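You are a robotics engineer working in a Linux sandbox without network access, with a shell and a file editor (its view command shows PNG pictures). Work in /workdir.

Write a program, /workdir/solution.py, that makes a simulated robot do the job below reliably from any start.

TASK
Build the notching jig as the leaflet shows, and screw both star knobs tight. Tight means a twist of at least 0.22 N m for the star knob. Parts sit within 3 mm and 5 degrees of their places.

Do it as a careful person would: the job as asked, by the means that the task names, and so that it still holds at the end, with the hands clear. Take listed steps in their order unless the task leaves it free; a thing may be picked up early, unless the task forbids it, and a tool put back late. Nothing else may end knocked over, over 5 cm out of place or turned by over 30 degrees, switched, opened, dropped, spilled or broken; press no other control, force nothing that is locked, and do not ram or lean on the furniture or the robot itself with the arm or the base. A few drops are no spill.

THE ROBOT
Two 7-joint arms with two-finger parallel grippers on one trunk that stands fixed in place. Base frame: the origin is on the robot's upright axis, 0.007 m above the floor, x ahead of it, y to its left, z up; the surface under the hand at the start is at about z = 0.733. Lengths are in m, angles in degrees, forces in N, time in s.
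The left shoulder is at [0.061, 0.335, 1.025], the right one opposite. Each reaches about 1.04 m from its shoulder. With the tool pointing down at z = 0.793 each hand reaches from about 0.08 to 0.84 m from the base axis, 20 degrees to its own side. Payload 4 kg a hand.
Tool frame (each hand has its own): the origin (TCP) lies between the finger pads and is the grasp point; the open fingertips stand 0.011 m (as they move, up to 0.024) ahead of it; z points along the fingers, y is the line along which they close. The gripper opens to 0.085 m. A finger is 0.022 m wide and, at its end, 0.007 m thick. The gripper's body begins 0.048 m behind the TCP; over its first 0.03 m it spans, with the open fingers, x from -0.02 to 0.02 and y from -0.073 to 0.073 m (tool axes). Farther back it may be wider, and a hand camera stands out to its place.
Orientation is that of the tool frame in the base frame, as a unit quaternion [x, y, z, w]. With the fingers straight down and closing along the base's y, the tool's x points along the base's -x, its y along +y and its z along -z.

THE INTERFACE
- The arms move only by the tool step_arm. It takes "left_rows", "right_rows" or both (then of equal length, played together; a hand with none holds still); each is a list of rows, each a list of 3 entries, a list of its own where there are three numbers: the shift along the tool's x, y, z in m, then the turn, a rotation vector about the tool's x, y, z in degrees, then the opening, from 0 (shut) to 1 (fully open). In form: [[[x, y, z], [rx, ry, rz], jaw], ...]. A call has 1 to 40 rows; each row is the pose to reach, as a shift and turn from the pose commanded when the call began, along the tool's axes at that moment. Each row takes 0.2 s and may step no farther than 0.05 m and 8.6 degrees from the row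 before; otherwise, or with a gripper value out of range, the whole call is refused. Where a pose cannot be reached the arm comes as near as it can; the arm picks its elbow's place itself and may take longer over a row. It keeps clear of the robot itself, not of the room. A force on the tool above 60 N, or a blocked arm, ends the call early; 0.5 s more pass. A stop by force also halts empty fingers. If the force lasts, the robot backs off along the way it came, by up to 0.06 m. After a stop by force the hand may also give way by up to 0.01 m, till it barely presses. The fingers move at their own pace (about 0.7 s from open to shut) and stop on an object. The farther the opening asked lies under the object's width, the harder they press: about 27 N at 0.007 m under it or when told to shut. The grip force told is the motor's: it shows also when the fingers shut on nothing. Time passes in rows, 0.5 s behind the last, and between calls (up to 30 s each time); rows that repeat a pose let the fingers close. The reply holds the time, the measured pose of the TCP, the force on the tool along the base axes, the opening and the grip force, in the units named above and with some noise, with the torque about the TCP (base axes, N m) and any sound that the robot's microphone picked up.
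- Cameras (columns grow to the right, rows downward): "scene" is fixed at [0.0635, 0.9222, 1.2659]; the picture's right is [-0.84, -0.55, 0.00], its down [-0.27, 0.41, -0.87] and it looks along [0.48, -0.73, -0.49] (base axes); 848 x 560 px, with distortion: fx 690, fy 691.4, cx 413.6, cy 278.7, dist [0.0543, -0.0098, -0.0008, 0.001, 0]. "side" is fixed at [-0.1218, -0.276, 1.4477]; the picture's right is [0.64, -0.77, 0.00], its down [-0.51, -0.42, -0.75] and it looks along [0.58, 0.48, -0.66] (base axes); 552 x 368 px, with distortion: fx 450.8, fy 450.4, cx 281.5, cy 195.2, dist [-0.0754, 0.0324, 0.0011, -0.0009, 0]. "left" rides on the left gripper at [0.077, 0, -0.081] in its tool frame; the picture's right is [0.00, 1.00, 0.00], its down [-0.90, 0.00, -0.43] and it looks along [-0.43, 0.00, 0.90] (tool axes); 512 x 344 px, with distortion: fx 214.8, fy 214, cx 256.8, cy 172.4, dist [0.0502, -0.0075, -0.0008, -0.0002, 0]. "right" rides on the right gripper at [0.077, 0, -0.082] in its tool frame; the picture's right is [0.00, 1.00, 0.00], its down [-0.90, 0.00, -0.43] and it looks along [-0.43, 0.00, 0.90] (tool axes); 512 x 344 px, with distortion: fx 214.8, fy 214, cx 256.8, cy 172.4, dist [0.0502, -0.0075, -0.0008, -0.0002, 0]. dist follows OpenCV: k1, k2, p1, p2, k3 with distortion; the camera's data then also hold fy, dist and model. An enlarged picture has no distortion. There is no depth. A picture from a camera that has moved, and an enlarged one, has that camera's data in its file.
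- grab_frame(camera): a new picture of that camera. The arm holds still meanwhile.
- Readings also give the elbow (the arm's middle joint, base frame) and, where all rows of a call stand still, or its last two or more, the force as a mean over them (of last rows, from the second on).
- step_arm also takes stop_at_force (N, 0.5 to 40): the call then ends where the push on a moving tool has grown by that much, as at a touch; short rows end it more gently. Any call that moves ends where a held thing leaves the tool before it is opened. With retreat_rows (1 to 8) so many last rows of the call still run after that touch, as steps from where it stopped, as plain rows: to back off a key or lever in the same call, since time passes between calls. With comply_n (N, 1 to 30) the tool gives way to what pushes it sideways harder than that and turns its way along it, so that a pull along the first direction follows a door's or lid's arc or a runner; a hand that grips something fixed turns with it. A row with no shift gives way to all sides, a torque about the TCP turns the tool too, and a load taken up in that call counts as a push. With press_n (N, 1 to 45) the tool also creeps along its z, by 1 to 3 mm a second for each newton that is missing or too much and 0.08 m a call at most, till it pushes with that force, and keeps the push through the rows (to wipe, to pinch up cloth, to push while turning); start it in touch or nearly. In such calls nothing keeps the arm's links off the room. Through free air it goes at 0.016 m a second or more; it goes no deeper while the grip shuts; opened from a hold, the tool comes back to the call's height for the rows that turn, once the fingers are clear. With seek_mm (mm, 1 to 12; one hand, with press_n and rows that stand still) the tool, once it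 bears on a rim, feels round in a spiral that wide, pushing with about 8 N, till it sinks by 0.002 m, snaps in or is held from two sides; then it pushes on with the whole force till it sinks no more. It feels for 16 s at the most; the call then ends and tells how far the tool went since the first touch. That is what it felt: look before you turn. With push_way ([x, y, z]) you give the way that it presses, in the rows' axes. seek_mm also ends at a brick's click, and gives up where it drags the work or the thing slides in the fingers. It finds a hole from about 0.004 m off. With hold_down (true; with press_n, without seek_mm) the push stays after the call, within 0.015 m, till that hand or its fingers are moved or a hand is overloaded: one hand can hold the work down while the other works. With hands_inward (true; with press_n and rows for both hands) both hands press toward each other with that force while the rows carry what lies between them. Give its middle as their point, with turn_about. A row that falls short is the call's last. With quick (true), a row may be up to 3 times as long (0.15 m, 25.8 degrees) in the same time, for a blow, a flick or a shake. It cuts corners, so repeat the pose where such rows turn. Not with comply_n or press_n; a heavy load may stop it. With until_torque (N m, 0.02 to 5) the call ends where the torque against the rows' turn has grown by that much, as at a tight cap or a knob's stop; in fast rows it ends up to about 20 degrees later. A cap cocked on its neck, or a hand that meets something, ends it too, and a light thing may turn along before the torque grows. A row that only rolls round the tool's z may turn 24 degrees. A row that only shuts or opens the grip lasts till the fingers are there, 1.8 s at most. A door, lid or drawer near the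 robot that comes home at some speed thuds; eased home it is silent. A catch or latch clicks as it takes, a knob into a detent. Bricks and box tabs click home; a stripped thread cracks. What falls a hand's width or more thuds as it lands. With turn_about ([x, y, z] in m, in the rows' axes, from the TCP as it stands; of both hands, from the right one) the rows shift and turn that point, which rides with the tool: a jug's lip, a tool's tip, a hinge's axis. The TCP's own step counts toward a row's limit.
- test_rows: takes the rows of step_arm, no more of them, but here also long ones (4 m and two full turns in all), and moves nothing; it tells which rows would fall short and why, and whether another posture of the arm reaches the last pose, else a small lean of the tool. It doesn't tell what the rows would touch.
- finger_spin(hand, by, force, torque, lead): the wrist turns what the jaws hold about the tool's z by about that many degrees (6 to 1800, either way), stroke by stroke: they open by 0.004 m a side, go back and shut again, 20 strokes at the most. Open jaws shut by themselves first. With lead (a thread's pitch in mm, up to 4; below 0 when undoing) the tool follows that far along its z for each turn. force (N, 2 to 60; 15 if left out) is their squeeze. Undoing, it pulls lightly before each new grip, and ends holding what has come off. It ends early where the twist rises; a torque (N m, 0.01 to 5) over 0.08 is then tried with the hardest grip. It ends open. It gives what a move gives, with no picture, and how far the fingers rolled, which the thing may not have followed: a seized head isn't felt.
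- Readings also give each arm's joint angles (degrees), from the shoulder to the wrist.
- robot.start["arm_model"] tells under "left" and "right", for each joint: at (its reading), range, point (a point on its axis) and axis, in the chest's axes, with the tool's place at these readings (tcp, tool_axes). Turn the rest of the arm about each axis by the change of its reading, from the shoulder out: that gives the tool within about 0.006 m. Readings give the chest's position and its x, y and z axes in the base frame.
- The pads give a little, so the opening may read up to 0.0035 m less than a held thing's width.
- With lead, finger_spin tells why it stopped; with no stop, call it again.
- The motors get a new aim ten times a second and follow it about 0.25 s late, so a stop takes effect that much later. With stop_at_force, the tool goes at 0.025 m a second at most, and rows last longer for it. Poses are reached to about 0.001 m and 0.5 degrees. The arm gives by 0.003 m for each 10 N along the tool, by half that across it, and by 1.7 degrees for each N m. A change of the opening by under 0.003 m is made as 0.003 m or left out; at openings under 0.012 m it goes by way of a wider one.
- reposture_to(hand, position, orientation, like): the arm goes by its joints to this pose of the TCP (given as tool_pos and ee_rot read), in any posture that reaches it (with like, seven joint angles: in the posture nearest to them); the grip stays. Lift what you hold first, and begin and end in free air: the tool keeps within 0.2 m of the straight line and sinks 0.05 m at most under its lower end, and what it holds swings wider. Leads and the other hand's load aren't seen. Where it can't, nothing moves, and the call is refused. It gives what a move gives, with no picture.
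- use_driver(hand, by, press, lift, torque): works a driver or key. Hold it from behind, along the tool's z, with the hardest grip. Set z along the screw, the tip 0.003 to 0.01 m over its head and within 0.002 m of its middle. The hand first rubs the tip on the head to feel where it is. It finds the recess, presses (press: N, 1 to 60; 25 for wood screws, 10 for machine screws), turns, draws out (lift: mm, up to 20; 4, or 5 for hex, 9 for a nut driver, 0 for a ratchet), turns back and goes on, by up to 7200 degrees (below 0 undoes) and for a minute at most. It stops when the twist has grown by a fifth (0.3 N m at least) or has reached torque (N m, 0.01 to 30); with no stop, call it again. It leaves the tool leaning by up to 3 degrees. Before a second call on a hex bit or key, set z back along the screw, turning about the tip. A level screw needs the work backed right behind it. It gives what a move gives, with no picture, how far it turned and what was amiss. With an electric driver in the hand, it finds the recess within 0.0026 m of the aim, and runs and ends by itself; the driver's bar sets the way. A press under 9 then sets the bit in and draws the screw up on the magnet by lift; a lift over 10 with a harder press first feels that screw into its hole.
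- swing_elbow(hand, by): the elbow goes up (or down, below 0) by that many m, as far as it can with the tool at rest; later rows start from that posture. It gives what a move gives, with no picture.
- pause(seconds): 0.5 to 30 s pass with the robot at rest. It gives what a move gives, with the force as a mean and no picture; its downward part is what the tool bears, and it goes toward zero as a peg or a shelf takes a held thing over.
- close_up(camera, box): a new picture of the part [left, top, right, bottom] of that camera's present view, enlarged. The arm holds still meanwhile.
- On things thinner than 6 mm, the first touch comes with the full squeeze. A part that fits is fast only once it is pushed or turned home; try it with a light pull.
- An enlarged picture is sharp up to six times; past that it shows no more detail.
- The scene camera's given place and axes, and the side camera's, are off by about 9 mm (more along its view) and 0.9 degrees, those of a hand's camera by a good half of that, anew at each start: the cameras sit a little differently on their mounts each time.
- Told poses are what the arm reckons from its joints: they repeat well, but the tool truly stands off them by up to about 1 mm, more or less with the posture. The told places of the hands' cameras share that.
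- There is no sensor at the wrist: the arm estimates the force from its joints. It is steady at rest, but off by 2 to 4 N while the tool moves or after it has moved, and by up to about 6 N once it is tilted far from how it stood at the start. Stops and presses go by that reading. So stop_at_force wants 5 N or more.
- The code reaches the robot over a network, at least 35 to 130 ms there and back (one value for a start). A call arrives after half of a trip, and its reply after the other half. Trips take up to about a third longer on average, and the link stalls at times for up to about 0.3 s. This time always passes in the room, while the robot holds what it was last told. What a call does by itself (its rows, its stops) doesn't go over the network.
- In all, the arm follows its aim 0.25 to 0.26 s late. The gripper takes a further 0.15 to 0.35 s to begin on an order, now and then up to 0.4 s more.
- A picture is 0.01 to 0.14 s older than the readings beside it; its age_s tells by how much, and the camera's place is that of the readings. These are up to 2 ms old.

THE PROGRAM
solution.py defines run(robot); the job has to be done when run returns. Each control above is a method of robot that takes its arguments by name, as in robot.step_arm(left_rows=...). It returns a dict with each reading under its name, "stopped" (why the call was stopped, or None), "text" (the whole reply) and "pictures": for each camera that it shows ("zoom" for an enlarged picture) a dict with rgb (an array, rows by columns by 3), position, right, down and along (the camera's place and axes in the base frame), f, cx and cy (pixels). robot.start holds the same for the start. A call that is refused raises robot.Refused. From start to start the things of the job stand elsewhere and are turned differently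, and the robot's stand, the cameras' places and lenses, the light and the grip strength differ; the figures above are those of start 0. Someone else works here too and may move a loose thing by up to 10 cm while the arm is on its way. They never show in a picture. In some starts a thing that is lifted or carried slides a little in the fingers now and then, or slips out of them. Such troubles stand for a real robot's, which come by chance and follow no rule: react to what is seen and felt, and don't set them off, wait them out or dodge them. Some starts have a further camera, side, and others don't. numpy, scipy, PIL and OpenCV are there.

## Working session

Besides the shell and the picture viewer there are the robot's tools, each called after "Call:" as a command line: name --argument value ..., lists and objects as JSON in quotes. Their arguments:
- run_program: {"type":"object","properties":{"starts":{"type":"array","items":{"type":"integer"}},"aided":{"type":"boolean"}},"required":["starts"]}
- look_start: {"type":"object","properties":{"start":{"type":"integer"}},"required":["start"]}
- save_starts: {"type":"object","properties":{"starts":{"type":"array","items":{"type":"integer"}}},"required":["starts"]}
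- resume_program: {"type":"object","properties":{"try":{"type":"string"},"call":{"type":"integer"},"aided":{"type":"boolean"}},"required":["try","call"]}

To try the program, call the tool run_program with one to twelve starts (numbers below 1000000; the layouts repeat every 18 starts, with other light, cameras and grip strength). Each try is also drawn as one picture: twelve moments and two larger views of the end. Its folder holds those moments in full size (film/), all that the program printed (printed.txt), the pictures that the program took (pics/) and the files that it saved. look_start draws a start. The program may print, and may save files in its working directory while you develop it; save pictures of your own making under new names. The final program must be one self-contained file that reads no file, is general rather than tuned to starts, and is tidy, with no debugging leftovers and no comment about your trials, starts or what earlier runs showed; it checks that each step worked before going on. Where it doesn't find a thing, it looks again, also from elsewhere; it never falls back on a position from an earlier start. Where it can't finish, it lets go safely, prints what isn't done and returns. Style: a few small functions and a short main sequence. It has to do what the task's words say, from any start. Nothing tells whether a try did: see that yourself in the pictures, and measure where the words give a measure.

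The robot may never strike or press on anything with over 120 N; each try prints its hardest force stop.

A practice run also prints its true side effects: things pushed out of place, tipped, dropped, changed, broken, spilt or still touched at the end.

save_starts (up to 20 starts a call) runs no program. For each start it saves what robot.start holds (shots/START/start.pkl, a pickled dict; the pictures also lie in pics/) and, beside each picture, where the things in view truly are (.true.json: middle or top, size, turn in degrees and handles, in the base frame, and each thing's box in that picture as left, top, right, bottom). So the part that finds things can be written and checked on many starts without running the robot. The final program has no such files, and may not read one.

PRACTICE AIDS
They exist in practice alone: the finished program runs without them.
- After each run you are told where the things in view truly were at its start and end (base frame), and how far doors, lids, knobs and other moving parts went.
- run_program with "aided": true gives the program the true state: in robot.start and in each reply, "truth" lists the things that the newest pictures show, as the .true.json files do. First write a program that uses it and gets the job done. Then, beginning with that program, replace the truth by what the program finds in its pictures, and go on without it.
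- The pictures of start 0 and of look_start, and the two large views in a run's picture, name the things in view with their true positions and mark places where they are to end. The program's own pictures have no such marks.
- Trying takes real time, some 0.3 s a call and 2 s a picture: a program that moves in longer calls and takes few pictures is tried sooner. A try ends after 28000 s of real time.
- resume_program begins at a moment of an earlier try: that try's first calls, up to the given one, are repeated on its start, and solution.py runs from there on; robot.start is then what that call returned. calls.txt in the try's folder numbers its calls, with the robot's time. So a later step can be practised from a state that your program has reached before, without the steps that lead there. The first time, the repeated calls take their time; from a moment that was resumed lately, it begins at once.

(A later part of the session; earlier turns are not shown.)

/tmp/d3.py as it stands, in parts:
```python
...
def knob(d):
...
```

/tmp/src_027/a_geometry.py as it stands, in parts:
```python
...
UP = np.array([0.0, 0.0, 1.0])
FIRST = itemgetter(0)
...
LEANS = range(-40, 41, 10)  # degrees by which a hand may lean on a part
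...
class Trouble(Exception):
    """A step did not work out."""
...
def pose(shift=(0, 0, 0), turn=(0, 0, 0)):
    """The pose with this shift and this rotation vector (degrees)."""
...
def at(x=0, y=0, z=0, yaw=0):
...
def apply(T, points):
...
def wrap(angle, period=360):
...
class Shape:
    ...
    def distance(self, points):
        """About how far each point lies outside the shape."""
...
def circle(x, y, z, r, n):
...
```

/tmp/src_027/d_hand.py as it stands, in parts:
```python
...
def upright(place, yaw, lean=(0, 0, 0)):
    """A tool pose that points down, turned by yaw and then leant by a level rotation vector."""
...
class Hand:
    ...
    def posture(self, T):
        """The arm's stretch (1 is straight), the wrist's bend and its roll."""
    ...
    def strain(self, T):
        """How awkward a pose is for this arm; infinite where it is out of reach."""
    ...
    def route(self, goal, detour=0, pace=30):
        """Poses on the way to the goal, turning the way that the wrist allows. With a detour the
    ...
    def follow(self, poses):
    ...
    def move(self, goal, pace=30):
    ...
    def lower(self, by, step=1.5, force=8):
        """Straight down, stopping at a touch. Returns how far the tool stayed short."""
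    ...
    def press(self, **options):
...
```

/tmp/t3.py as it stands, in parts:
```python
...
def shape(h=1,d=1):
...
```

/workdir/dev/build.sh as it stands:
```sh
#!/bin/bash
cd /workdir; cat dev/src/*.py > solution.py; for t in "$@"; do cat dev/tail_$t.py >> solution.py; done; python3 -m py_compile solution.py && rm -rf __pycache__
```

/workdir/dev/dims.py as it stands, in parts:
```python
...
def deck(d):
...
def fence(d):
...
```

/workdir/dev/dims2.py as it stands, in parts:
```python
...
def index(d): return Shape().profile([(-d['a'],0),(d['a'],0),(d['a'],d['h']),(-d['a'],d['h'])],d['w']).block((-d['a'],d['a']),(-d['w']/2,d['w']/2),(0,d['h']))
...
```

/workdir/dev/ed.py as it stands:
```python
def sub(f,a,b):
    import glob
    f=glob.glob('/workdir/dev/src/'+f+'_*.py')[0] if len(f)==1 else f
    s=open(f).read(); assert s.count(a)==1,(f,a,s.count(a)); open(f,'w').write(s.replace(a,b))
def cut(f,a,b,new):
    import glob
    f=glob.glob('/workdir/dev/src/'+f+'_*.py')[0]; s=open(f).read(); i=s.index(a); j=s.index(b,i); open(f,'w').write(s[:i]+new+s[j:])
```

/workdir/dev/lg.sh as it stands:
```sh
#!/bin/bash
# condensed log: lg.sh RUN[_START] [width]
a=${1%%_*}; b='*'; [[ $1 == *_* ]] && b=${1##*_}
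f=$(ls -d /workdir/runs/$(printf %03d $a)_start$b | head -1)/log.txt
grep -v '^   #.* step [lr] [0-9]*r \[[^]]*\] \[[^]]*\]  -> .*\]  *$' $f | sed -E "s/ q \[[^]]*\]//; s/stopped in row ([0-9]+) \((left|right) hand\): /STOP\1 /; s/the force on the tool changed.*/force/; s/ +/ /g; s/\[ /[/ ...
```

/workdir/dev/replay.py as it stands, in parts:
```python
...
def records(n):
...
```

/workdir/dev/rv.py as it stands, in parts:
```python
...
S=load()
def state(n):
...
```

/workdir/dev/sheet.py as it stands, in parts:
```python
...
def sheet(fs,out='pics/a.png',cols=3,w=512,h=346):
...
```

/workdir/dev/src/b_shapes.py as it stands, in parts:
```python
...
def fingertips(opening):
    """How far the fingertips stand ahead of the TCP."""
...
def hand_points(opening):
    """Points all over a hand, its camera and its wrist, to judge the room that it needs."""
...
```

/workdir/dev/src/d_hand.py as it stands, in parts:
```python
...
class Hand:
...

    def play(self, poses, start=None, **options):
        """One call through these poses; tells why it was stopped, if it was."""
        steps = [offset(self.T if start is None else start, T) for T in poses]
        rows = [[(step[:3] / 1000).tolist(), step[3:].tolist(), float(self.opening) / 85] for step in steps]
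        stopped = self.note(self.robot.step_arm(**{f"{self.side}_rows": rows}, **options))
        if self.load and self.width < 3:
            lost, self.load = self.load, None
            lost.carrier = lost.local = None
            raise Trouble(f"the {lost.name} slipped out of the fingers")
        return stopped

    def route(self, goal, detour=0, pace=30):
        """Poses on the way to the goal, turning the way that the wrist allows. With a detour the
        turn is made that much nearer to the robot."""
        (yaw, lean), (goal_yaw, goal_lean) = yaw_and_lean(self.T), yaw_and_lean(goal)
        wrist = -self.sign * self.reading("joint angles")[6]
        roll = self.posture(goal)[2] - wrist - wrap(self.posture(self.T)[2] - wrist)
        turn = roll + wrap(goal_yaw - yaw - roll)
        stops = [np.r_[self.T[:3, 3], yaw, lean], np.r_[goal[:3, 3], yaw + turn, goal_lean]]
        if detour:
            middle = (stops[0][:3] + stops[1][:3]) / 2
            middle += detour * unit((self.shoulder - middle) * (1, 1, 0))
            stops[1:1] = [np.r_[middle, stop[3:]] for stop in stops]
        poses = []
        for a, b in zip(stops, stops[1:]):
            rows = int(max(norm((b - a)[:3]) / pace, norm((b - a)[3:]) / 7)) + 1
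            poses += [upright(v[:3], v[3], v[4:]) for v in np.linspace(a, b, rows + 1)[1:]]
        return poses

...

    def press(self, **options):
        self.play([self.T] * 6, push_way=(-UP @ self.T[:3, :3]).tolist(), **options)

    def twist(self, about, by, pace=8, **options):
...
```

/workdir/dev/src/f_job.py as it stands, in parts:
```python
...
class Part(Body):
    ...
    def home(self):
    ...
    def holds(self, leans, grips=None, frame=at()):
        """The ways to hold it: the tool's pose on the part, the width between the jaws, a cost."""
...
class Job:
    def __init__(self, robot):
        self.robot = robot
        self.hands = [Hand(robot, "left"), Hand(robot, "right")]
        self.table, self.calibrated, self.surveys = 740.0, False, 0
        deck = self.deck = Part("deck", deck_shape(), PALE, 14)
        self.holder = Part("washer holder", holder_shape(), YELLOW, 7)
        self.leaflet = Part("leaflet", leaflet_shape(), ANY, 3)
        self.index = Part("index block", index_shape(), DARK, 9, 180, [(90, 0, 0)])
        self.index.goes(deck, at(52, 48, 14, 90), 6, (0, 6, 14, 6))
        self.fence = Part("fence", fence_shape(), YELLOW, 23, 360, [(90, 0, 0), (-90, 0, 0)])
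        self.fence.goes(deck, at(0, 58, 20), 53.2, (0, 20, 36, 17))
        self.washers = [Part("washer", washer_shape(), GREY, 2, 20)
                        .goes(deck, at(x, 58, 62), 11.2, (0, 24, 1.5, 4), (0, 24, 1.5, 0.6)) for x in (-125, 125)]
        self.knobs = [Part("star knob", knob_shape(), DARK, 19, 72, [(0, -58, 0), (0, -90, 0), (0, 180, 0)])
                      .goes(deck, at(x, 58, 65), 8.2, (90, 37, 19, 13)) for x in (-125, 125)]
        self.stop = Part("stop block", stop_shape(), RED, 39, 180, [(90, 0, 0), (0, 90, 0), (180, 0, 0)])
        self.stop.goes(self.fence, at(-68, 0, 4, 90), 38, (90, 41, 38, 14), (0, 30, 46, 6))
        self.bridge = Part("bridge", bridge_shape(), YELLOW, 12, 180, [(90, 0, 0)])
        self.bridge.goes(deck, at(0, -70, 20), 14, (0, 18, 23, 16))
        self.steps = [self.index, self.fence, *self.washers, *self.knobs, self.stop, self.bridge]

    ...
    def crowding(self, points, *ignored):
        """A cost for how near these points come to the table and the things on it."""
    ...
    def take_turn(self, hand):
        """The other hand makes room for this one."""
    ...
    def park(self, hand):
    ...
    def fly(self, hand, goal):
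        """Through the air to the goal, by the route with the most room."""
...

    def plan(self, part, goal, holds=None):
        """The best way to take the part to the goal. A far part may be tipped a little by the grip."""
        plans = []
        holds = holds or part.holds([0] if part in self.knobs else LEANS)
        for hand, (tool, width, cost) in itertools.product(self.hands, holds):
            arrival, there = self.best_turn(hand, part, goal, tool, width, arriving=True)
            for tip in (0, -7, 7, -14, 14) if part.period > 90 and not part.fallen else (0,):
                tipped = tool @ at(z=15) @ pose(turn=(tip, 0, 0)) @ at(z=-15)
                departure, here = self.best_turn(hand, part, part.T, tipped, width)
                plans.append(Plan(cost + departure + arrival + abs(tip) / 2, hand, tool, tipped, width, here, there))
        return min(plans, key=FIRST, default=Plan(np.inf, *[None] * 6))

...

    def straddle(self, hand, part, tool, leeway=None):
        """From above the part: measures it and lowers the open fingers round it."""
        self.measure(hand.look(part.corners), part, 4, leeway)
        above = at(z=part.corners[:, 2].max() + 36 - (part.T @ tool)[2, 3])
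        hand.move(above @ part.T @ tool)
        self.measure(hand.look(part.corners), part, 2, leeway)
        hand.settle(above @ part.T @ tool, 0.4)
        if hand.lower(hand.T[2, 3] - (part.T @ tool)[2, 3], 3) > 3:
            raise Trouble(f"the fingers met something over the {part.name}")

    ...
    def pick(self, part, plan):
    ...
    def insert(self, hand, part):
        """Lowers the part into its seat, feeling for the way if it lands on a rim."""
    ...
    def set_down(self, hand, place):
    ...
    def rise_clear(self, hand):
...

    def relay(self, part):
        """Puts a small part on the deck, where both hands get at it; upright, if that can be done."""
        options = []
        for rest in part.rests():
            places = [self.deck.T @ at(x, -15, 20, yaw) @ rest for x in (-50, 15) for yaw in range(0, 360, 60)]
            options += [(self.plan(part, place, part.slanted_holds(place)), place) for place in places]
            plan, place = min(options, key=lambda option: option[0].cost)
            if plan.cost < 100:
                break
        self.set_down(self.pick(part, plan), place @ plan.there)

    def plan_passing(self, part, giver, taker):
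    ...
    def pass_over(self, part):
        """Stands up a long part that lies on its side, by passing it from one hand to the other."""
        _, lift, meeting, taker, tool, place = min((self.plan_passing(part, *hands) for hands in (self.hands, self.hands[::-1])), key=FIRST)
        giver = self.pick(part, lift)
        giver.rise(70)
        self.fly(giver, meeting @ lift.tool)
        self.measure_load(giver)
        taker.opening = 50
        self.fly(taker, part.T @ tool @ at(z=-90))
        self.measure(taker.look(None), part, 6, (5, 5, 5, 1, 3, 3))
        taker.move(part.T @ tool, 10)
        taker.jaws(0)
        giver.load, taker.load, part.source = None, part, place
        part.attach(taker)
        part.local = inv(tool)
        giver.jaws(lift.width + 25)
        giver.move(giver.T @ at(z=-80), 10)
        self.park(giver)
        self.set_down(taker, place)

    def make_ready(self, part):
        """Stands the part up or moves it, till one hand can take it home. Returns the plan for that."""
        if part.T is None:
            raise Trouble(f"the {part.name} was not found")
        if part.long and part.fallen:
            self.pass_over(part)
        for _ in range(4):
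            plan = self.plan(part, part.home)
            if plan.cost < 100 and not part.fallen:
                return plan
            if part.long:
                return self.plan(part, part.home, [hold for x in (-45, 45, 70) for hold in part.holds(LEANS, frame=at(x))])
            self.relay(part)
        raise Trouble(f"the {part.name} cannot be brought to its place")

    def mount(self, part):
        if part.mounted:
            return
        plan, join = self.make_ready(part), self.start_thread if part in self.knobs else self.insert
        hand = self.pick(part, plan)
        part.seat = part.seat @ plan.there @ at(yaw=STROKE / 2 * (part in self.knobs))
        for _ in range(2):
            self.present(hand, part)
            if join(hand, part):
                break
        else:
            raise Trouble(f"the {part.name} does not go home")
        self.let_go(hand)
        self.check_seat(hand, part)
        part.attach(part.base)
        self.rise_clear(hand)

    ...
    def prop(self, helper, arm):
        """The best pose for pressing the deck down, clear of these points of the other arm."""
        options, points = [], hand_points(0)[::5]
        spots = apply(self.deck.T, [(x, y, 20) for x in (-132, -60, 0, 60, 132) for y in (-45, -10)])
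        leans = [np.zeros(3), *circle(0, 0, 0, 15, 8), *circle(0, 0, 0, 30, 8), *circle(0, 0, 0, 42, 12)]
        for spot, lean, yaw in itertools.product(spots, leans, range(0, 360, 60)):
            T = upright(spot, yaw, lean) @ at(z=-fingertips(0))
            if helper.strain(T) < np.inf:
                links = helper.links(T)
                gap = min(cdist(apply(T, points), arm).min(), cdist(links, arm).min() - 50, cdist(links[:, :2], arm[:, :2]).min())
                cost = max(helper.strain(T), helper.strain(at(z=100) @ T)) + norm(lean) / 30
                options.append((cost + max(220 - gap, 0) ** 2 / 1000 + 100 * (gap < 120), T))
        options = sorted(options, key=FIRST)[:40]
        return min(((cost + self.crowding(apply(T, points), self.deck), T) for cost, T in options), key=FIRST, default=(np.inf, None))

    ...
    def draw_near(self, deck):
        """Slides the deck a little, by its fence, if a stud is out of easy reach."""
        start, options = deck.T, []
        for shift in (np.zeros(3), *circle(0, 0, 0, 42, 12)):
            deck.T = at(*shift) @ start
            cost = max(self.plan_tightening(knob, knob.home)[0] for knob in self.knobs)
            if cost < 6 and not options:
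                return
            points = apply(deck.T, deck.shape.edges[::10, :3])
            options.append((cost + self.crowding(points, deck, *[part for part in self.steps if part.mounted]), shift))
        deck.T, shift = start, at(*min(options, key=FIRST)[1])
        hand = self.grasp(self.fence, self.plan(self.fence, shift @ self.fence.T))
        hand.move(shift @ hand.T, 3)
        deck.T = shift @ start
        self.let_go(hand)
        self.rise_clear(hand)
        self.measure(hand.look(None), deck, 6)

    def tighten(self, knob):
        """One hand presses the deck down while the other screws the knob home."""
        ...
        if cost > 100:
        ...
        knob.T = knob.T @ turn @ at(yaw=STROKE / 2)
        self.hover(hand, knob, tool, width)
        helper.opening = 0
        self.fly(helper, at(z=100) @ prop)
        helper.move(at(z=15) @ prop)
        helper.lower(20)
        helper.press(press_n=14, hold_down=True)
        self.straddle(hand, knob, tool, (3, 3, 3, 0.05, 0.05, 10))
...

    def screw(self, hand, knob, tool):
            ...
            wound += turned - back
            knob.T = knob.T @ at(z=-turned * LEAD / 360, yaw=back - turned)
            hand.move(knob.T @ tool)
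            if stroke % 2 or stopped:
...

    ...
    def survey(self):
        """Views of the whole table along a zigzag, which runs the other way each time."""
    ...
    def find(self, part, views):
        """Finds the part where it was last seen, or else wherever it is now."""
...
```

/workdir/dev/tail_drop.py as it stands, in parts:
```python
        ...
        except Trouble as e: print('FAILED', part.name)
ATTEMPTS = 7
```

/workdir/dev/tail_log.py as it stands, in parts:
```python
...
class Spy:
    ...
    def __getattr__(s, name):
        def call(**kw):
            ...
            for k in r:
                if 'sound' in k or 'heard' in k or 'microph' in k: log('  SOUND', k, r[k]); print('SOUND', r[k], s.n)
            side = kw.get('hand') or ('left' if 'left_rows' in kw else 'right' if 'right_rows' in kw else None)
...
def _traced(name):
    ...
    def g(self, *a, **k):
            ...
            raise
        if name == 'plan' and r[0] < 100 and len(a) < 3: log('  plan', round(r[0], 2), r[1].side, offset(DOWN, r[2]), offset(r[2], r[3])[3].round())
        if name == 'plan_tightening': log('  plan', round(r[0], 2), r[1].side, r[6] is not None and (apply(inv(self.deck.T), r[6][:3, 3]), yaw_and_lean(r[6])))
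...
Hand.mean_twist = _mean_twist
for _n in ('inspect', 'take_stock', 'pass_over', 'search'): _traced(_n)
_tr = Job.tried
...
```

Call:
run_program --starts '[18,21,26]' --aided true

```text
start 18: the program ran to its end; ended at 1460 s after 696 calls; force stops 0; side effects: none; picture: runs/028_start18/film.png
truly, at the start (base frame, m): jig deck middle [0.354, 0.213, 0.768], turned 75.0 degrees; low bridge middle [0.515, 0.539, 0.751], turned -180.0 degrees; dark index block middle [0.508, 0.151, 0.741], turned -172.0 degrees; notched fence middle [0.496, 0.426, 0.763], turned 6.0 degrees; stop block middle [0.562, 0.303, 0.756], turned -140.0 degrees; washer middle [0.553, -0.045, 0.757], turned -109.0 degrees; washer middle [0.535, -0.096, 0.757], turned -109.0 degrees; star knob middle [0.372, -0.166, 0.744], turned -116.0 degrees; star knob middle [0.555, 0.103, 0.744], turned -34.0 degrees; washer holder middle [0.536, -0.094, 0.746], turned -109.0 degrees; leaflet middle [0.778, 0.223, 0.865], turned -92.0 degrees
truly, at the end (base frame, m): jig deck middle [0.331, 0.204, 0.768], turned 86.0 degrees; low bridge middle [0.314, 0.263, 0.765], turned 88.0 degrees; dark index block middle [0.305, 0.22, 0.755], turned -98.0 degrees; notched fence middle [0.273, 0.208, 0.783], turned 86.0 degrees; stop block middle [0.562, 0.303, 0.756], turned -140.0 degrees; washer middle [0.553, -0.045, 0.757], turned -109.0 degrees; washer middle [0.535, -0.096, 0.757], turned -109.0 degrees; star knob middle [0.372, -0.166, 0.744], turned -116.0 degrees; star knob middle [0.555, 0.103, 0.744], turned -34.0 degrees; dark wedge middle [0.394, 0.671, 0.776], turned -96.0 degrees; wedge holder middle [0.397, 0.701, 0.747], turned -96.0 degrees
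@ 65 Trouble: DROP
@ 123 Trouble: DROP
@ 208 Trouble: DROP
@ 245 Trouble: the index block is not where it was expected
@ 282 Trouble: the index block is not where it was expected
SOUND thud 371
@ 372 Trouble: DROP
SOUND thud 415
@ 415 Trouble: the index block slipped out of the fingers
FAILED index block
OK fence
SOUND thud 463
@ 463 Trouble: the bridge slipped out of the fingers
@ 507 Trouble: DROP
@ 569 Trouble: there is no way to handle the bridge
@ 600 Trouble: there is no way to handle the bridge
@ 632 Trouble: there is no way to handle the bridge
@ 663 Trouble: there is no way to handle the bridge
@ 695 Trouble: there is no way to handle the bridge
FAILED bridge

start 21: the program ran to its end; ended at 1329 s after 611 calls; force stops 0; side effects: none; picture: runs/028_start21/film.png
truly, at the start (base frame, m): jig deck middle [0.581, 0.142, 0.768], turned -174.0 degrees; low bridge middle [0.612, 0.507, 0.751], turned -178.0 degrees; dark index block middle [0.492, 0.006, 0.741], turned 26.0 degrees; notched fence middle [0.782, 0.202, 0.763], turned -90.0 degrees; stop block middle [0.709, -0.047, 0.756], turned -82.0 degrees; washer middle [0.623, -0.115, 0.757], turned -85.0 degrees; washer middle [0.627, -0.169, 0.757], turned -85.0 degrees; star knob middle [0.473, -0.169, 0.744], turned -115.0 degrees; star knob middle [0.771, -0.121, 0.744], turned -45.0 degrees; washer holder middle [0.627, -0.167, 0.746], turned -85.0 degrees
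truly, at the end (base frame, m): jig deck middle [0.581, 0.141, 0.768], turned -174.0 degrees; low bridge middle [0.598, 0.251, 0.741], turned -176.0 degrees; dark index block middle [0.517, 0.017, 0.752], turned 35.0 degrees; notched fence middle [0.588, 0.083, 0.783], turned -174.0 degrees; stop block middle [0.709, -0.047, 0.756], turned -82.0 degrees; washer middle [0.623, -0.115, 0.757], turned -85.0 degrees; washer middle [0.627, -0.169, 0.757], turned -85.0 degrees; star knob middle [0.473, -0.169, 0.744], turned -115.0 degrees; star knob middle [0.771, -0.121, 0.744], turned -45.0 degrees; dark wedge middle [0.52, 0.612, 0.776], turned -90.0 degrees; dark wedge middle [0.52, 0.672, 0.776], turned -90.0 degrees; wedge holder middle [0.52, 0.642, 0.747], turned -90.0 degrees
SOUND thud 61
@ 62 Trouble: DROP
@ 104 Trouble: DROP
@ 140 Trouble: the index block was not found
@ 171 Trouble: the index block was not found
@ 203 Trouble: the index block was not found
@ 235 Trouble: the index block was not found
@ 265 Trouble: the index block was not found
FAILED index block
OK fence
SOUND thud 307
@ 308 Trouble: DROP
SOUND thud 364
@ 365 Trouble: DROP
SOUND thud 419
@ 420 Trouble: DROP
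SOUND thud 507
@ 508 Trouble: DROP
@ 548 Trouble: there is no way to handle the bridge
@ 579 Trouble: there is no way to handle the bridge
@ 610 Trouble: there is no way to handle the bridge
FAILED bridge

start 26: the program ran to its end; ended at 1123 s after 561 calls; force stops 0; side effects: none; picture: runs/028_start26/film.png
truly, at the start (base frame, m): jig deck middle [0.425, 0.105, 0.785], turned -174.0 degrees; low bridge middle [0.502, 0.452, 0.767], turned -12.0 degrees; dark index block middle [0.375, -0.027, 0.757], turned 69.0 degrees; notched fence middle [0.485, 0.278, 0.779], turned -9.0 degrees; stop block middle [0.393, -0.237, 0.772], turned 125.0 degrees; washer middle [0.511, -0.084, 0.774], turned -53.0 degrees; washer middle [0.544, -0.127, 0.774], turned -53.0 degrees; star knob middle [0.393, -0.126, 0.761], turned 143.0 degrees; star knob middle [0.556, -0.255, 0.761], turned -62.0 degrees; washer holder middle [0.543, -0.126, 0.763], turned -53.0 degrees; leaflet middle [0.828, 0.201, 0.881], turned -85.0 degrees
truly, at the end (base frame, m): jig deck middle [0.425, 0.104, 0.785], turned -174.0 degrees; low bridge middle [0.45, 0.208, 0.767], turned 5.0 degrees; dark index block middle [0.378, 0.051, 0.771], turned -174.0 degrees; notched fence middle [0.431, 0.047, 0.799], turned -174.0 degrees; stop block middle [0.393, -0.237, 0.772], turned 125.0 degrees; washer middle [0.511, -0.084, 0.774], turned -53.0 degrees; washer middle [0.544, -0.127, 0.774], turned -53.0 degrees; star knob middle [0.393, -0.126, 0.761], turned 143.0 degrees; star knob middle [0.556, -0.255, 0.761], turned -62.0 degrees; dark wedge middle [0.326, 0.582, 0.792], turned -84.0 degrees; dark wedge middle [0.32, 0.641, 0.792], turned -84.0 degrees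; wedge holder middle [0.323, 0.611, 0.763], turned -84.0 degrees
@ 60 Trouble: DROP
SOUND thud 132
@ 133 Trouble: DROP
SOUND thud 189
@ 190 Trouble: DROP
SOUND thud 246
@ 247 Trouble: DROP
SLID index block 3; OK index block
OK fence
@ 419 Trouble: DROP
@ 470 Trouble: there is no way to handle the bridge
@ 488 Trouble: there is no way to handle the bridge
@ 506 Trouble: there is no way to handle the bridge
@ 524 Trouble: there is no way to handle the bridge
@ 542 Trouble: there is no way to handle the bridge
@ 560 Trouble: there is no way to handle the bridge
FAILED bridge
```

```bash
cd /workdir && for s in 18 21 26; do echo == $s; dev/lg.sh 28_$s 150 | grep -n "TRUTH\|TROUBLE\|^RELAY\|^PASS" | sed -E 's/dark index block|low bridge//' | cut -c1-95; done; grep "fit \['deck" runs/028_start18/log.txt | awk -F@ '{print $2}' | uniq | tr -s ' ' | tr '\n' ';'
```

```text
== 18
45: TRUTH  [0.523, 0.163, 0.735] yaw -21.0 tilt 90 [0.732, 0.738]
46:TROUBLE DROP 65
58:RELAY [index block] call 92
74: TRUTH  [0.354, 0.268, 0.755] yaw -23.0 tilt 90 [0.752, 0.758]
75:TROUBLE DROP 123
91:RELAY [index block] call 151
101:RELAY [index block] call 172
118: TRUTH  [0.373, 0.246, 0.755] yaw 114.0 tilt 90 [0.752, 0.758]
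119:TROUBLE DROP 208
133:RELAY [index block] call 237
137:TROUBLE the index block is not where it was expected 245
154:RELAY [index block] call 274
158:TROUBLE the index block is not where it was expected 282
171:RELAY [index block] call 310
181:RELAY [index block] call 331
198: TRUTH  [0.343, 0.243, 0.755] yaw -1.0 tilt 90 [0.752, 0.758]
199:TROUBLE DROP 372
214:RELAY [index block] call 399
223:TROUBLE the index block slipped out of the fingers 415
252:TROUBLE the bridge slipped out of the fingers 463
284: TRUTH  [0.314, 0.263, 0.765] yaw 88.0 tilt 90 [0.749, 0.782]
285:TROUBLE DROP 507
324:PASS_OVER [bridge] call 569
326:TROUBLE there is no way to handle the bridge 569
356:PASS_OVER [bridge] call 600
358:TROUBLE there is no way to handle the bridge 600
389:PASS_OVER [bridge] call 632
391:TROUBLE there is no way to handle the bridge 632
420:PASS_OVER [bridge] call 663
422:TROUBLE there is no way to handle the bridge 663
453:PASS_OVER [bridge] call 695
455:TROUBLE there is no way to handle the bridge 695
== 21
46: TRUTH  [0.525, 0.066, 0.761] yaw 12.0 tilt 0 [0.752, 0.77]
47:TROUBLE DROP 62
73: TRUTH  [0.518, 0.017, 0.752] yaw 35.0 tilt 90 [0.732, 0.772]
74:TROUBLE DROP 104
101:TROUBLE the index block was not found 140
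126:TROUBLE the index block was not found 171
150:TROUBLE the index block was not found 203
176:TROUBLE the index block was not found 235
206:TROUBLE the index block was not found 265
235: TRUTH  [0.589, 0.274, 0.751] yaw -179.0 tilt 0 [0.732, 0.77]
236:TROUBLE DROP 308
282: TRUTH  [0.59, 0.282, 0.751] yaw -179.0 tilt 0 [0.732, 0.77]
283:TROUBLE DROP 365
328: TRUTH  [0.598, 0.278, 0.741] yaw -174.0 tilt 90 [0.732, 0.75]
329:TROUBLE DROP 420
364:PASS_OVER [bridge] call 460
386: TRUTH  [0.598, 0.251, 0.741] yaw -176.0 tilt 90 [0.732, 0.75]
387:TROUBLE DROP 508
416:PASS_OVER [bridge] call 548
418:TROUBLE there is no way to handle the bridge 548
444:PASS_OVER [bridge] call 579
446:TROUBLE there is no way to handle the bridge 579
472:PASS_OVER [bridge] call 610
474:TROUBLE there is no way to handle the bridge 610
== 26
43: TRUTH  [0.384, 0.048, 0.771] yaw -153.0 tilt 90 [0.768, 0.774]
44:TROUBLE DROP 60
70:RELAY [index block] call 96
88: TRUTH  [0.395, 0.035, 0.771] yaw -44.0 tilt 90 [0.768, 0.774]
89:TROUBLE DROP 133
101:RELAY [index block] call 160
118: TRUTH  [0.363, -0.083, 0.751] yaw -36.0 tilt 90 [0.748, 0.754]
119:TROUBLE DROP 190
134:RELAY [index block] call 216
152: TRUTH  [0.392, 0.033, 0.771] yaw 38.0 tilt 90 [0.768, 0.774]
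153:TROUBLE DROP 247
178:RELAY [index block] call 282
189:RELAY [index block] call 301
198:RELAY [index block] call 323
248: TRUTH  [0.45, 0.208, 0.767] yaw 5.0 tilt 51 [0.748, 0.786]
249:TROUBLE DROP 419
271:PASS_OVER [bridge] call 470
273:TROUBLE there is no way to handle the bridge 470
280:PASS_OVER [bridge] call 488
282:TROUBLE there is no way to handle the bridge 488
289:PASS_OVER [bridge] call 506
291:TROUBLE there is no way to handle the bridge 506
298:PASS_OVER [bridge] call 524
300:TROUBLE there is no way to handle the bridge 524
307:PASS_OVER [bridge] call 542
309:TROUBLE there is no way to handle the bridge 542
316:PASS_OVER [bridge] call 560
318:TROUBLE there is no way to handle the bridge 560
 [354.6 213.56 732.08] 74.81; [354.63 213.58 732.1 ] 74.82; [354.6 213.66 732.09] -105.2; [354.61 213.68 732.1 ] -105.22; [354.62 213.59 732.15] 74.94; [354.34 213.74 733.07] 75.08; [354.35 213.72 733.11] 75.16; [354.32 213.74 733.22] -105.29; [354.27 213.66 733.14] -105.47; [354.3 213.64 732.91] 75.09; [331.01 204.14 732.7 ] 85.73; [331.2 204.27 732.88] 85.83;
```

```bash
cd /workdir && dev/lg.sh 28_18 170 | sed -n '124,137p;213,252p' | grep -v "repo\|^PLAN" | cut -c1-150; python3 - <<'E'
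import sys; sys.path.insert(0,'dev')
from replay import *
run,recs=records('28_18'); last=None
for i,(n,kw,r) in enumerate(recs):
    for t in r.get('truth',[]):
        if t['name']=='jig deck':
            k=(t['centre'],t['yaw'])
            if k!=last: print(i,k); last=k
E
```

```text
SURVEY [] call 215
SEARCH [index block] call 232
 tried index block 16 0.59[403. 659. 736.][-0. 1. 0.] 0.59[421. 658. 736.][0. 1. -0.]
 tried index block 5 0.95[376. 239. 756.][-0. 1. -0.] 0.95[370. 256. 756.][0. 1. 0.]
INSPECT [index block] call 232
 tried index block 4 0.89[376. 238. 756.][-0. 1. 0.] 0.89[370. 256. 756.][0. 1. 0.]
MOUNT [index block] call 237
RELAY [index block] call 237
PICK [index block] call 237
 fit [index block] 1 r4 q=0.89 [1.38 -0.02 0.62 0. -0.17 -0.] @ [374.09 238.51 755.93] -163.77
 fit [index block] 1 r2 q=0.09 [0.58 0.01 3.52 0. 3.38 0.] @ [372.55 241.73 755.94] -160.39
TROUBLE the index block is not where it was expected 245
MOUNT [index block] call 399
RELAY [index block] call 399
PICK [index block] call 399
 fit [index block] 1 r4 q=0.91 [1.07 -0.04 1.11 0. -0.19 -0.] @ [342.29 235.58 755.93] -179.48
 fit [index block] 1 r2 q=0.94 [0. -0.12 0.06 0.01 0. -0.] @ [342.29 235.64 755.81] -179.48
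 #411 t=862.1 step l 8r [-15.2 0.01 11.45] [0. -0. -0.] {stop_at_force: 8} -> [342.4 260.9 775.5] F [1.1, -0.1, -1.0] Tz -0.1 w 52.1 0.1 
 fit [index block] 1 r2 q=0.92 [0.49 -0.09 -0.56 0. 0.07 -0.] @ [341.8 235.07 755.71] -179.41
SET_DOWN [left] call 414
 SOUND heard thud
 #415 t=869.7 step l 16r [11.79 -25.11 47.82] [12.4 -71.2 -92.2] -> [359. 231.1 873.4] F [-0.2, 0.6, 1.1] Tz 0.05 w 0.0 22.4 STOP11 the held thing lef
TROUBLE the index block slipped out of the fingers 415
RECOVER [] call 415
MOUNT [fence] call 419
 plan 4.28 left [1.52 0. -44.64 15.69 0. -179.32] 0.0
PICK [fence] call 419
 fit [fence] 1 r4 q=0.95 [-0.06 -0.23 -0.02 0. -0.01 -0.1] @ [495.47 426.8 732.9] 6.44
 fit [fence] 1 r2 q=0.92 [0.25 -0.06 -0.03 -0. -0.01 0.03] @ [495.72 426.77 732.87] 6.47
 #426 t=889.6 step l 20r [-9.42 0.02 53.47] [-0. -0. 0.] {stop_at_force: 8} -> [494. 426.1 776.4] F [1.0, 0.3, 0.3] Tz -0.09 w 32.1 0.0 
 fit [fence] 1 r2 q=0.51 [-0. -0.15 -0. -0. 0. -0.13] @ [495.73 426.62 732.87] 6.49
PRESENT [left, fence] call 429
 held fence 0.93
 SLID fence [-1.06 -0.18 -0.8 -0. 0. -0.02]
 fit [deck] 2 r6 q=0.91 [0.07 0.26 -0.01 0.01 -0. -0.11] @ [331.01 204.14 732.7] 85.73
 held fence 0.93
INSERT [left, fence] call 444
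 #445 t=918.0 step l 39r [-10.23 0.11 58.12] [-0. -0. -0.] {stop_at_force: 8} -> [273.4 207.4 797.2] F [0.1, 0.5, -1.1] Tz -0.11 w 20.0 31.6 
CHECK_SEAT [left, fence] call 447
 fit [deck] 2 r4 q=0.97 [0.14 -0.18 0.18 -0.04 -0.03 0.09] @ [331.2 204.27 732.88] 85.83
 fit [fence] 2 r2 q=0.90 [0.2 -0.05 -0.02 0. -0. 0.16] @ [273.39 208.65 752.79] 85.99
 fit [fence] 2 r2 q=0.91 [0.2 0.1 0. 0. 0. 0.2] @ [273.39 208.46 752.49] 85.99
MOUNT [bridge] call 450
 plan 1.12 left [-0. 0. -30.92 0. 0. 0.] 0.0
PICK [bridge] call 450
 fit [bridge] 1 r4 q=0.97 [-0.52 0.3 -0.01 -0. 0. -0.07] @ [514.25 539.43 732.99] -179.71
 fit [bridge] 1 r2 q=0.88 [-0.09 -0.06 -0.01 -0. 0. -0.03] @ [514.33 539.49 732.98] -179.73
 #459 t=938.8 step l 16r [-0.35 -0. 43.3] [-0. -0. 0.] {stop_at_force: 8} -> [514.3 539. 763.8] F [1.8, 0.5, 0.2] Tz -0.09 w 30.5 0.0 
 fit [bridge] 1 r2 q=0.76 [0. 0.44 -0. 0. -0. -0.11] @ [514.34 539.05 732.98] -179.66
 SOUND heard thud
 #463 t=945.1 step l 9r [-82.38 167.75 -0.71] [-0.2 -0.1 47.3] -> [455.6 418.4 871.8] F [0.1, 0.9, 0.0] Tz -0.14 w 0.0 22.6 STOP6 the held thing left 
TROUBLE the bridge slipped out of the fingers 463
0 ([0.354, 0.213, 0.768], 75.0)
243 ([0.343, 0.209, 0.768], 80.0)
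280 ([0.331, 0.203, 0.768], 86.0)
445 ([0.331, 0.204, 0.768], 86.0)
```

```bash
cd /workdir && grep -E "^   #(23[7-9]|24[0-8]) " runs/028_start18/log.txt | sed -E 's/ +/ /g' | cut -c1-200; python3 - <<'E'
import sys; sys.path.insert(0,'dev')
from replay import *; import vis
run,recs=records('28_18')
I=[i for i in range(238,246) if recs[i][0]=='close_up']
vis.sheet([recs[i][2]['pictures']['zoom']['rgb'] for i in I],labels=I,cols=2)
E
ls runs/028_start18/film
```

```text
 #238 t=502.0 step l 16r [-94.34 -33.43 103.55] [-41.9 -6.9 97.7] -> [386.2 291.4 927.8] F [0.2, 0.4, -0.5] Tz -0.09 w 52.1 0.0 q [-78, 35, -68, 127, -12, 35, 59] 
 #239 t=504.2 step l 8r [-23.96 15.89 45.71] [-6.5 12.7 38. ] -> [368.1 262.1 886.6] F [-1.6, -0.6, -2.5] Tz 0.04 w 52.1 0.1 q [-81, 61, -71, 134, 7, 24, 89] 
 #241 t=508.0 step l 16r [-23.03 0.25 16.44] [ 0.1 -0.1 -110.7] -> [367.6 263. 857.8] F [-0.5, -0.9, -0.4] Tz 0.08 w 52.1 0.0 q [-70, 51, -49, 135, -38, 26, 30] 
 #242 t=511.8 step l 16r [ 7.91 -21.6 16.49] [ 0. 0.1 -110.7] -> [367. 263.5 830.4] F [-0.3, -0.6, -2.0] Tz -0.08 w 52.1 0.1 q [-51, 46, -20, 135, -64, 40, -50] 
 #243 t=515.5 step l 16r [17.38 15.02 16.54] [ -0.1 -0. -110.7] -> [366.9 264.7 801.9] F [-0.8, -0.5, -0.9] Tz 0.16 w 52.1 0.1 q [-38, 49, -3, 136, -73, 50, -148] 
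 #244 t=517.3 step l 6r [-5.04 2.73 4.15] [ -0. -0. -27.7] -> [366.8 264.2 794.7] F [0.6, -0.6, -0.4] Tz -0.16 w 52.1 0.0 q [-35, 50, 1, 136, -75, 52, -173] 
 #246 t=519.0 step l 3r [0. 0. 0.] [-0. 0. 0.] -> [366.8 264.2 794.7] F [0.7, -0.8, -0.6] Tz -0.16 w 62.9 0.0 q [-35, 50, 1, 136, -75, 52, -173] 
 #247 t=521.3 step l 9r [ 31.82 -0.09 -24.23] [ 0. 0. -0.] -> [366.6 264.2 834.8] F [-0.2, -1.0, -0.7] Tz -0.05 w 62.9 0.1 q [-17, 44, 26, 137, -73, 70, -175] 
 #248 t=523.5 step l 8r [ 23.96 -0.07 -18.24] [ 0. 0. -0.] -> [366.9 264.3 864.9] F [-0.4, -1.0, -0.3] Tz 0.01 w 62.9 0.2 q [0, 46, 52, 137, -70, 88, -175] 
00_0s.png
01_44s.png
02_129s.png
03_172s.png
04_259s.png
05_355s.png
06_550s.png
07_768s.png
08_932s.png
09_1046s.png
10_1303s.png
11_1460s.png
```

```bash
cd /workdir && grep -n "\.move(\|\.route(" dev/src/*.py | cut -c1-170
```

```text
dev/src/d_hand.py:116:        self.follow(self.route(goal, pace=pace))
dev/src/d_hand.py:124:            self.move(goal)
dev/src/f_job.py:152:        routes = [hand.route(goal, detour) for detour in (0, 1, 100, 200)]
dev/src/f_job.py:211:        hand.move(above @ part.T @ tool)
dev/src/f_job.py:247:        hand.move(part.home @ at(z=part.entry + 5) @ inv(part.local))
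dev/src/f_job.py:290:        hand.move(at(z=30) @ place @ inv(part.local))
dev/src/f_job.py:345:        taker.move(part.T @ tool, 10)
dev/src/f_job.py:351:        giver.move(giver.T @ at(z=-80), 10)
dev/src/f_job.py:425:        hand.move(shift @ hand.T, 3)
dev/src/f_job.py:440:        helper.move(at(z=15) @ prop)
dev/src/f_job.py:466:            hand.move(knob.T @ tool)
dev/src/f_job.py:469:                hand.move(knob.T @ tool)
dev/src/f_job.py:488:        hand.move(upright((*place, 1040), 180 + 70 * hand.sign, (0, -8, 0)), 45)
```

```bash
cd /workdir && python3 - <<'E'
import sys; sys.path.insert(0,'dev')
from ed import *
sub('d','''    def route(self, goal, detour=0, pace=30):
        """Poses on the way to the goal, turning the way that the wrist allows. With a detour the
        turn is made that much nearer to the robot."""''','''    def route(self, goal, detour=0, pace=30, shortest=False):
        """Poses on the way to the goal, turning the way that the wrist allows, or the shortest.
        With a detour the turn is made that much nearer to the robot."""''')
sub('d','''        roll = self.posture(goal)[2] - wrist - wrap(self.posture(self.T)[2] - wrist)''','''        roll = 0 if shortest else self.posture(goal)[2] - wrist - wrap(self.posture(self.T)[2] - wrist)''')
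sub('d','self.follow(self.route(goal, pace=pace))','self.follow(self.route(goal, pace=pace, shortest=True))')
sub('f','''yaw=back - turned)
            hand.move(knob.T @ tool)''','''yaw=back - turned)
            hand.follow(hand.route(knob.T @ tool))''')
sub('f','hand.move(upright((*place, 1040), 180 + 70 * hand.sign, (0, -8, 0)), 45)','hand.follow(hand.route(upright((*place, 1040), 180 + 70 * hand.sign, (0, -8, 0)), pace=45))')
sub('f','DARK, 9, 180, [(90, 0, 0)])','DARK, 9, 180, [(90, 0, 0), (0, 90, 0)])')
sub('d','''    def press(self, **options):
        self.play([self.T] * 6, push_way=(-UP @ self.T[:3, :3]).tolist(), **options)
''','''    def press(self, slide=(0, 0, 0), **options):
        poses = [at(*shift) @ self.T for shift in np.linspace((0, 0, 0), slide, 6 + int(norm(slide) / 2))]
        self.play(poses, push_way=(-UP @ self.T[:3, :3]).tolist(), **options)
''')
sub('d','''    def play(self, poses''','''    def pressings(self, spots):
        """Poses in which the shut fingers bear on one of these spots, each after its cost."""
        leans = [np.zeros(3), *circle(0, 0, 0, 15, 8), *circle(0, 0, 0, 30, 8), *circle(0, 0, 0, 42, 12)]
        for spot, lean, yaw in itertools.product(spots, leans, range(0, 360, 60)):
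            T = upright(spot, yaw, lean) @ at(z=-fingertips(0))
            if self.strain(T) < np.inf:
                yield max(self.strain(T), self.strain(at(z=100) @ T)) + norm(lean) / 30, T

    def play(self, poses''')
cut('f','''        leans = [np.zeros(3), *circle''','''        options = sorted(options, key=FIRST)[:40]''','''        for cost, T in helper.pressings(spots):
            links = helper.links(T)
            gap = min(cdist(apply(T, points), arm).min(), cdist(links, arm).min() - 50, cdist(links[:, :2], arm[:, :2]).min())
            options.append((cost + max(220 - gap, 0) ** 2 / 1000 + 100 * (gap < 120), T))
''')
sub('f','''            if plan.cost < 100:
                break
        self.set_down(self.pick(part, plan), place @ plan.there)
''','''            if plan.cost < 100:
                return self.set_down(self.pick(part, plan), place @ plan.there)
        return self.drag(part)
''')
sub('f','''        giver = self.pick(part, lift)
''','''        if lift.cost > 100:
            return self.drag(part)
        giver = self.pick(part, lift)
''')
sub('f','''        self.set_down(taker, place)
''','''        return self.set_down(taker, place)
''')
sub('f','''            if part.long:
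                return self.plan(part, part.home, [hold for x in (-45, 45, 70) for hold in part.holds(LEANS, frame=at(x))])
''','')
cut('f','    def make_ready(','    def mount(','''    def make_ready(self, part):
        """Stands the part up or moves it, till one hand can take it home. Returns the plan for that."""
        for _ in range(5):
            if part.T is None:
                raise Trouble(f"the {part.name} was not found")
            for x in () if part.fallen else (0, -45, 45, 70) if part.long else (0,):
                plan = self.plan(part, part.home, part.holds([0] if part in self.knobs else LEANS, frame=at(x)))
                if plan.cost < 100:
                    return plan
            (self.relay if not part.long else self.pass_over if part.fallen else self.drag)(part)
        raise Trouble(f"the {part.name} cannot be brought to its place")

''')
sub('f','''    def plan(self, part, goal, holds=None):''','''    def plan(self, part, goal, holds):''')
sub('f','''        holds = holds or part.holds([0] if part in self.knobs else LEANS)
''','')
sub('f','self.plan(self.fence, shift @ self.fence.T)','self.plan(self.fence, shift @ self.fence.T, self.fence.holds(LEANS))')
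sub('f','''    def relay(self, part):''','''    def way_out(self, part):
        """The shift that takes a part into the open, not far from the deck."""
        outline, options = apply(part.T, part.shape.edges[::10, :3]) + 11 * UP, []
        around = np.vstack([outline + aside for aside in circle(0, 0, 0, 20, 8)])
        for shift in (*circle(0, 0, 0, 35, 16), *circle(0, 0, 0, 60, 16)):
            cost = self.crowding(around + shift, part) + sum(self.crowding(outline + k / 4 * shift, part) for k in (1, 2, 3, 4))
            end = part.T[:3, 3] + shift
            options.append((cost + norm(end - self.deck.T[:3, 3]) / 100 + max(abs(end[0] - 500) - 170, 0) / 10, shift))
        return min(options, key=FIRST)[1]

    def drag(self, part):
        """Draws a part that cannot be gripped where it lies into the open, under the fingertips."""
        shift, line = self.way_out(part), apply(part.T, (0, 0, part.waist)) + np.outer(np.arange(50), UP)
        spot = line[part.shape.distance(apply(inv(part.T), line)) < 1][-1]
        cost, hand, T = min(((cost + self.crowding(apply(T, hand_points(0)), part), hand, T)
                             for hand in self.hands for cost, T in hand.pressings([spot])), key=FIRST, default=(np.inf, None, None))
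        if cost > 100:
            raise Trouble(f"there is no way to handle the {part.name}")
        self.take_turn(hand)
        self.touch(hand, T)
        hand.press(shift, press_n=8)
        self.rise_clear(hand)
        self.park(hand)
        part.T = at(*shift) @ part.T
        self.find(part, self.survey())

    def relay(self, part):''')
sub('f','''        helper.opening = 0
        self.fly(helper, at(z=100) @ prop)
        helper.move(at(z=15) @ prop)
        helper.lower(20)
''','''        self.touch(helper, prop)
''')
sub('f','''    def straddle(self''','''    def touch(self, hand, T):
        hand.opening = 0
        self.fly(hand, at(z=100) @ T)
        hand.move(at(z=15) @ T)
        hand.lower(20)

    def straddle(self''')
sub('/workdir/dev/tail_log.py',"if name == 'plan' and r[0] < 100 and len(a) < 3:","if name == 'plan' and r[0] < 100 and np.allclose(a[1], a[0].home):")
sub('/workdir/dev/tail_log.py',"('inspect', 'take_stock', 'pass_over', 'search')","('inspect', 'take_stock', 'pass_over', 'search', 'drag')")
E
cat > /tmp/t6.py <<'E'
import sys; sys.path.insert(0,'/workdir/dev')
from rv import *
job,recs,view=state('27_26')
job.fence.T=job.fence.home; job.index.T=job.index.home
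for p,T in ((job.bridge,S.at(450,205,job.table+10,5)@S.pose(turn=(51,0,0))),(job.washers[0],S.at(539,18,job.table)),(job.bridge,job.deck.T@S.at(0,10,29)@S.pose(turn=(90,0,0))),(job.index,job.deck.T@S.at(0,-89,0))):
    p.T=T; t=time.time(); print(p.name,job.way_out(p),time.time()-t)
job.take_turn=job.touch=lambda *a:print(a[0].side,a[-1]); 
try: job.drag(job.bridge)
except AssertionError as e: print(e)
E
python3 /tmp/t6.py
```

```text
bridge [-22.96  55.43   0.  ] 0.16797876358032227
washer [ 42.43 -42.43   0.  ] 0.060140132904052734
bridge [24.75 24.75  0.  ] 0.16940641403198242
index block [ 0. 35.  0.] 0.07400751113891602
right <S.Hand object at 0x7f6a583e8410>
right [[  0.5    0.87  -0.   425.34]
 [  0.87  -0.5   -0.   106.9 ]
 [ -0.     0.    -1.   809.9 ]
 [  0.     0.     0.     1.  ]]
(1, 'step_arm', 'reposture_to')
```

```bash
cd /workdir && sed -i 's/^ATTEMPTS = 7/ATTEMPTS = 8/' dev/tail_drop.py && sed -i "s/log('  SOUND', k, r\[k\]); print('SOUND', r\[k\], s.n)/log('  SOUND', k, r[k]); r[k] == 'thud' or print('SOUND', r[k], s.n)/" dev/tail_log.py && dev/build.sh log drop x && echo ok
```

```text
ok
```

Call:
run_program --starts '[18,21,26]' --aided true

```text
start 18: the program ran to its end; ended at 1290 s after 609 calls; force stops 0; side effects: none; picture: runs/029_start18/film.png
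truly, at the start (base frame, m): jig deck middle [0.354, 0.213, 0.768], turned 75.0 degrees; low bridge middle [0.515, 0.539, 0.751], turned -180.0 degrees; dark index block middle [0.508, 0.151, 0.741], turned -172.0 degrees; notched fence middle [0.496, 0.426, 0.763], turned 6.0 degrees; stop block middle [0.562, 0.303, 0.756], turned -140.0 degrees; washer middle [0.553, -0.045, 0.757], turned -109.0 degrees; washer middle [0.535, -0.096, 0.757], turned -109.0 degrees; star knob middle [0.372, -0.166, 0.744], turned -116.0 degrees; star knob middle [0.555, 0.103, 0.744], turned -34.0 degrees; washer holder middle [0.536, -0.094, 0.746], turned -109.0 degrees; leaflet middle [0.778, 0.223, 0.865], turned -92.0 degrees
truly, at the end (base frame, m): jig deck middle [0.355, 0.213, 0.768], turned 75.0 degrees; low bridge middle [0.422, 0.195, 0.771], turned -105.0 degrees; dark index block middle [0.354, 0.222, 0.755], turned 163.0 degrees; notched fence middle [0.299, 0.229, 0.783], turned 75.0 degrees; stop block middle [0.617, 0.337, 0.756], turned -176.0 degrees; washer middle [0.553, -0.045, 0.757], turned -109.0 degrees; washer middle [0.535, -0.096, 0.757], turned -109.0 degrees; star knob middle [0.372, -0.166, 0.744], turned -116.0 degrees; star knob middle [0.555, 0.103, 0.744], turned -34.0 degrees; washer holder middle [0.536, -0.094, 0.746], turned -109.0 degrees; dark wedge middle [0.394, 0.671, 0.776], turned -96.0 degrees; leaflet middle [0.778, 0.223, 0.865], turned -92.0 degrees; wedge holder middle [0.397, 0.701, 0.747], turned -96.0 degrees
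@ 62 Trouble: DROP
@ 126 Trouble: the index block slipped out of the fingers
@ 156 Trouble: the right hand's move ended early (out of reach)
@ 179 Trouble: the right hand's move ended early (out of reach)
@ 203 Trouble: the right hand's move ended early (out of reach)
@ 227 Trouble: the right hand's move ended early (out of reach)
@ 251 Trouble: the right hand's move ended early (out of reach)
@ 275 Trouble: the right hand's move ended early (out of reach)
FAILED index block
OK fence
@ 318 Trouble: the bridge slipped out of the fingers
@ 356 Trouble: DROP
@ 397 Trouble: DROP
@ 433 Trouble: the bridge slipped out of the fingers
@ 479 Trouble: DROP
@ 527 Trouble: DROP
SLID bridge 2; OK bridge

start 21: the program ran to its end; ended at 1509 s after 671 calls; force stops 0; side effects: none; picture: runs/029_start21/film.png
truly, at the start (base frame, m): jig deck middle [0.581, 0.142, 0.768], turned -174.0 degrees; low bridge middle [0.612, 0.507, 0.751], turned -178.0 degrees; dark index block middle [0.492, 0.006, 0.741], turned 26.0 degrees; notched fence middle [0.782, 0.202, 0.763], turned -90.0 degrees; stop block middle [0.709, -0.047, 0.756], turned -82.0 degrees; washer middle [0.623, -0.115, 0.757], turned -85.0 degrees; washer middle [0.627, -0.169, 0.757], turned -85.0 degrees; star knob middle [0.473, -0.169, 0.744], turned -115.0 degrees; star knob middle [0.771, -0.121, 0.744], turned -45.0 degrees; washer holder middle [0.627, -0.167, 0.746], turned -85.0 degrees
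truly, at the end (base frame, m): jig deck middle [0.579, 0.138, 0.768], turned -176.0 degrees; low bridge middle [0.574, 0.207, 0.771], turned 4.0 degrees; dark index block middle [0.539, 0.066, 0.755], turned -166.0 degrees; notched fence middle [0.584, 0.08, 0.787], turned -176.0 degrees; stop block middle [0.709, -0.047, 0.756], turned -82.0 degrees; washer middle [0.623, -0.115, 0.757], turned -85.0 degrees; washer middle [0.627, -0.169, 0.757], turned -85.0 degrees; star knob middle [0.473, -0.169, 0.744], turned -115.0 degrees; star knob middle [0.771, -0.121, 0.744], turned -45.0 degrees; leaflet middle [0.932, 0.178, 0.864], turned -93.0 degrees; washer holder middle [0.627, -0.167, 0.746], turned -85.0 degrees; dark wedge middle [0.52, 0.612, 0.776], turned -90.0 degrees
@ 60 Trouble: DROP
@ 104 Trouble: DROP
@ 144 Trouble: DROP
@ 191 Trouble: DROP
@ 221 Trouble: the right hand's move ended early (out of reach)
@ 250 Trouble: the fingers met something over the index block
Trouble: it found no way there; nothing moved
@ 282 Trouble: the fingers met something over the index block
FAILED index block
OK fence
@ 333 Trouble: DROP
SLID bridge 2; @ 410 Trouble: DROP
@ 512 Trouble: DROP
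@ 585 Trouble: DROP
OK bridge

start 26: the program ran to its end; ended at 1476 s after 714 calls; force stops 0; side effects: none; picture: runs/029_start26/film.png
truly, at the start (base frame, m): jig deck middle [0.425, 0.105, 0.785], turned -174.0 degrees; low bridge middle [0.502, 0.452, 0.767], turned -12.0 degrees; dark index block middle [0.375, -0.027, 0.757], turned 69.0 degrees; notched fence middle [0.485, 0.278, 0.779], turned -9.0 degrees; stop block middle [0.393, -0.237, 0.772], turned 125.0 degrees; washer middle [0.511, -0.084, 0.774], turned -53.0 degrees; washer middle [0.544, -0.127, 0.774], turned -53.0 degrees; star knob middle [0.393, -0.126, 0.761], turned 143.0 degrees; star knob middle [0.556, -0.255, 0.761], turned -62.0 degrees; washer holder middle [0.543, -0.126, 0.763], turned -53.0 degrees; leaflet middle [0.828, 0.201, 0.881], turned -85.0 degrees
truly, at the end (base frame, m): jig deck middle [0.423, 0.104, 0.785], turned -174.0 degrees; low bridge middle [0.416, 0.174, 0.787], turned -174.0 degrees; dark index block middle [0.407, 0.117, 0.771], turned -86.0 degrees; notched fence middle [0.429, 0.046, 0.799], turned -174.0 degrees; stop block middle [0.393, -0.237, 0.772], turned 125.0 degrees; washer middle [0.511, -0.084, 0.774], turned -53.0 degrees; washer middle [0.544, -0.127, 0.774], turned -53.0 degrees; star knob middle [0.393, -0.126, 0.761], turned 143.0 degrees; star knob middle [0.556, -0.255, 0.761], turned -62.0 degrees; washer holder middle [0.543, -0.126, 0.763], turned -53.0 degrees; leaflet middle [0.828, 0.201, 0.881], turned -85.0 degrees; dark wedge middle [0.326, 0.582, 0.792], turned -84.0 degrees
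@ 61 Trouble: DROP
@ 128 Trouble: the index block slipped out of the fingers
@ 169 Trouble: DROP
@ 225 Trouble: DROP
@ 279 Trouble: the fingers met something over the index block
@ 309 Trouble: the fingers met something over the index block
@ 339 Trouble: the fingers met something over the index block
@ 371 Trouble: the fingers met something over the index block
FAILED index block
SLID fence 23; OK fence
@ 417 Trouble: DROP
@ 491 Trouble: DROP
@ 563 Trouble: DROP
@ 625 Trouble: DROP
@ 660 Trouble: the bridge slipped out of the fingers
OK bridge
```

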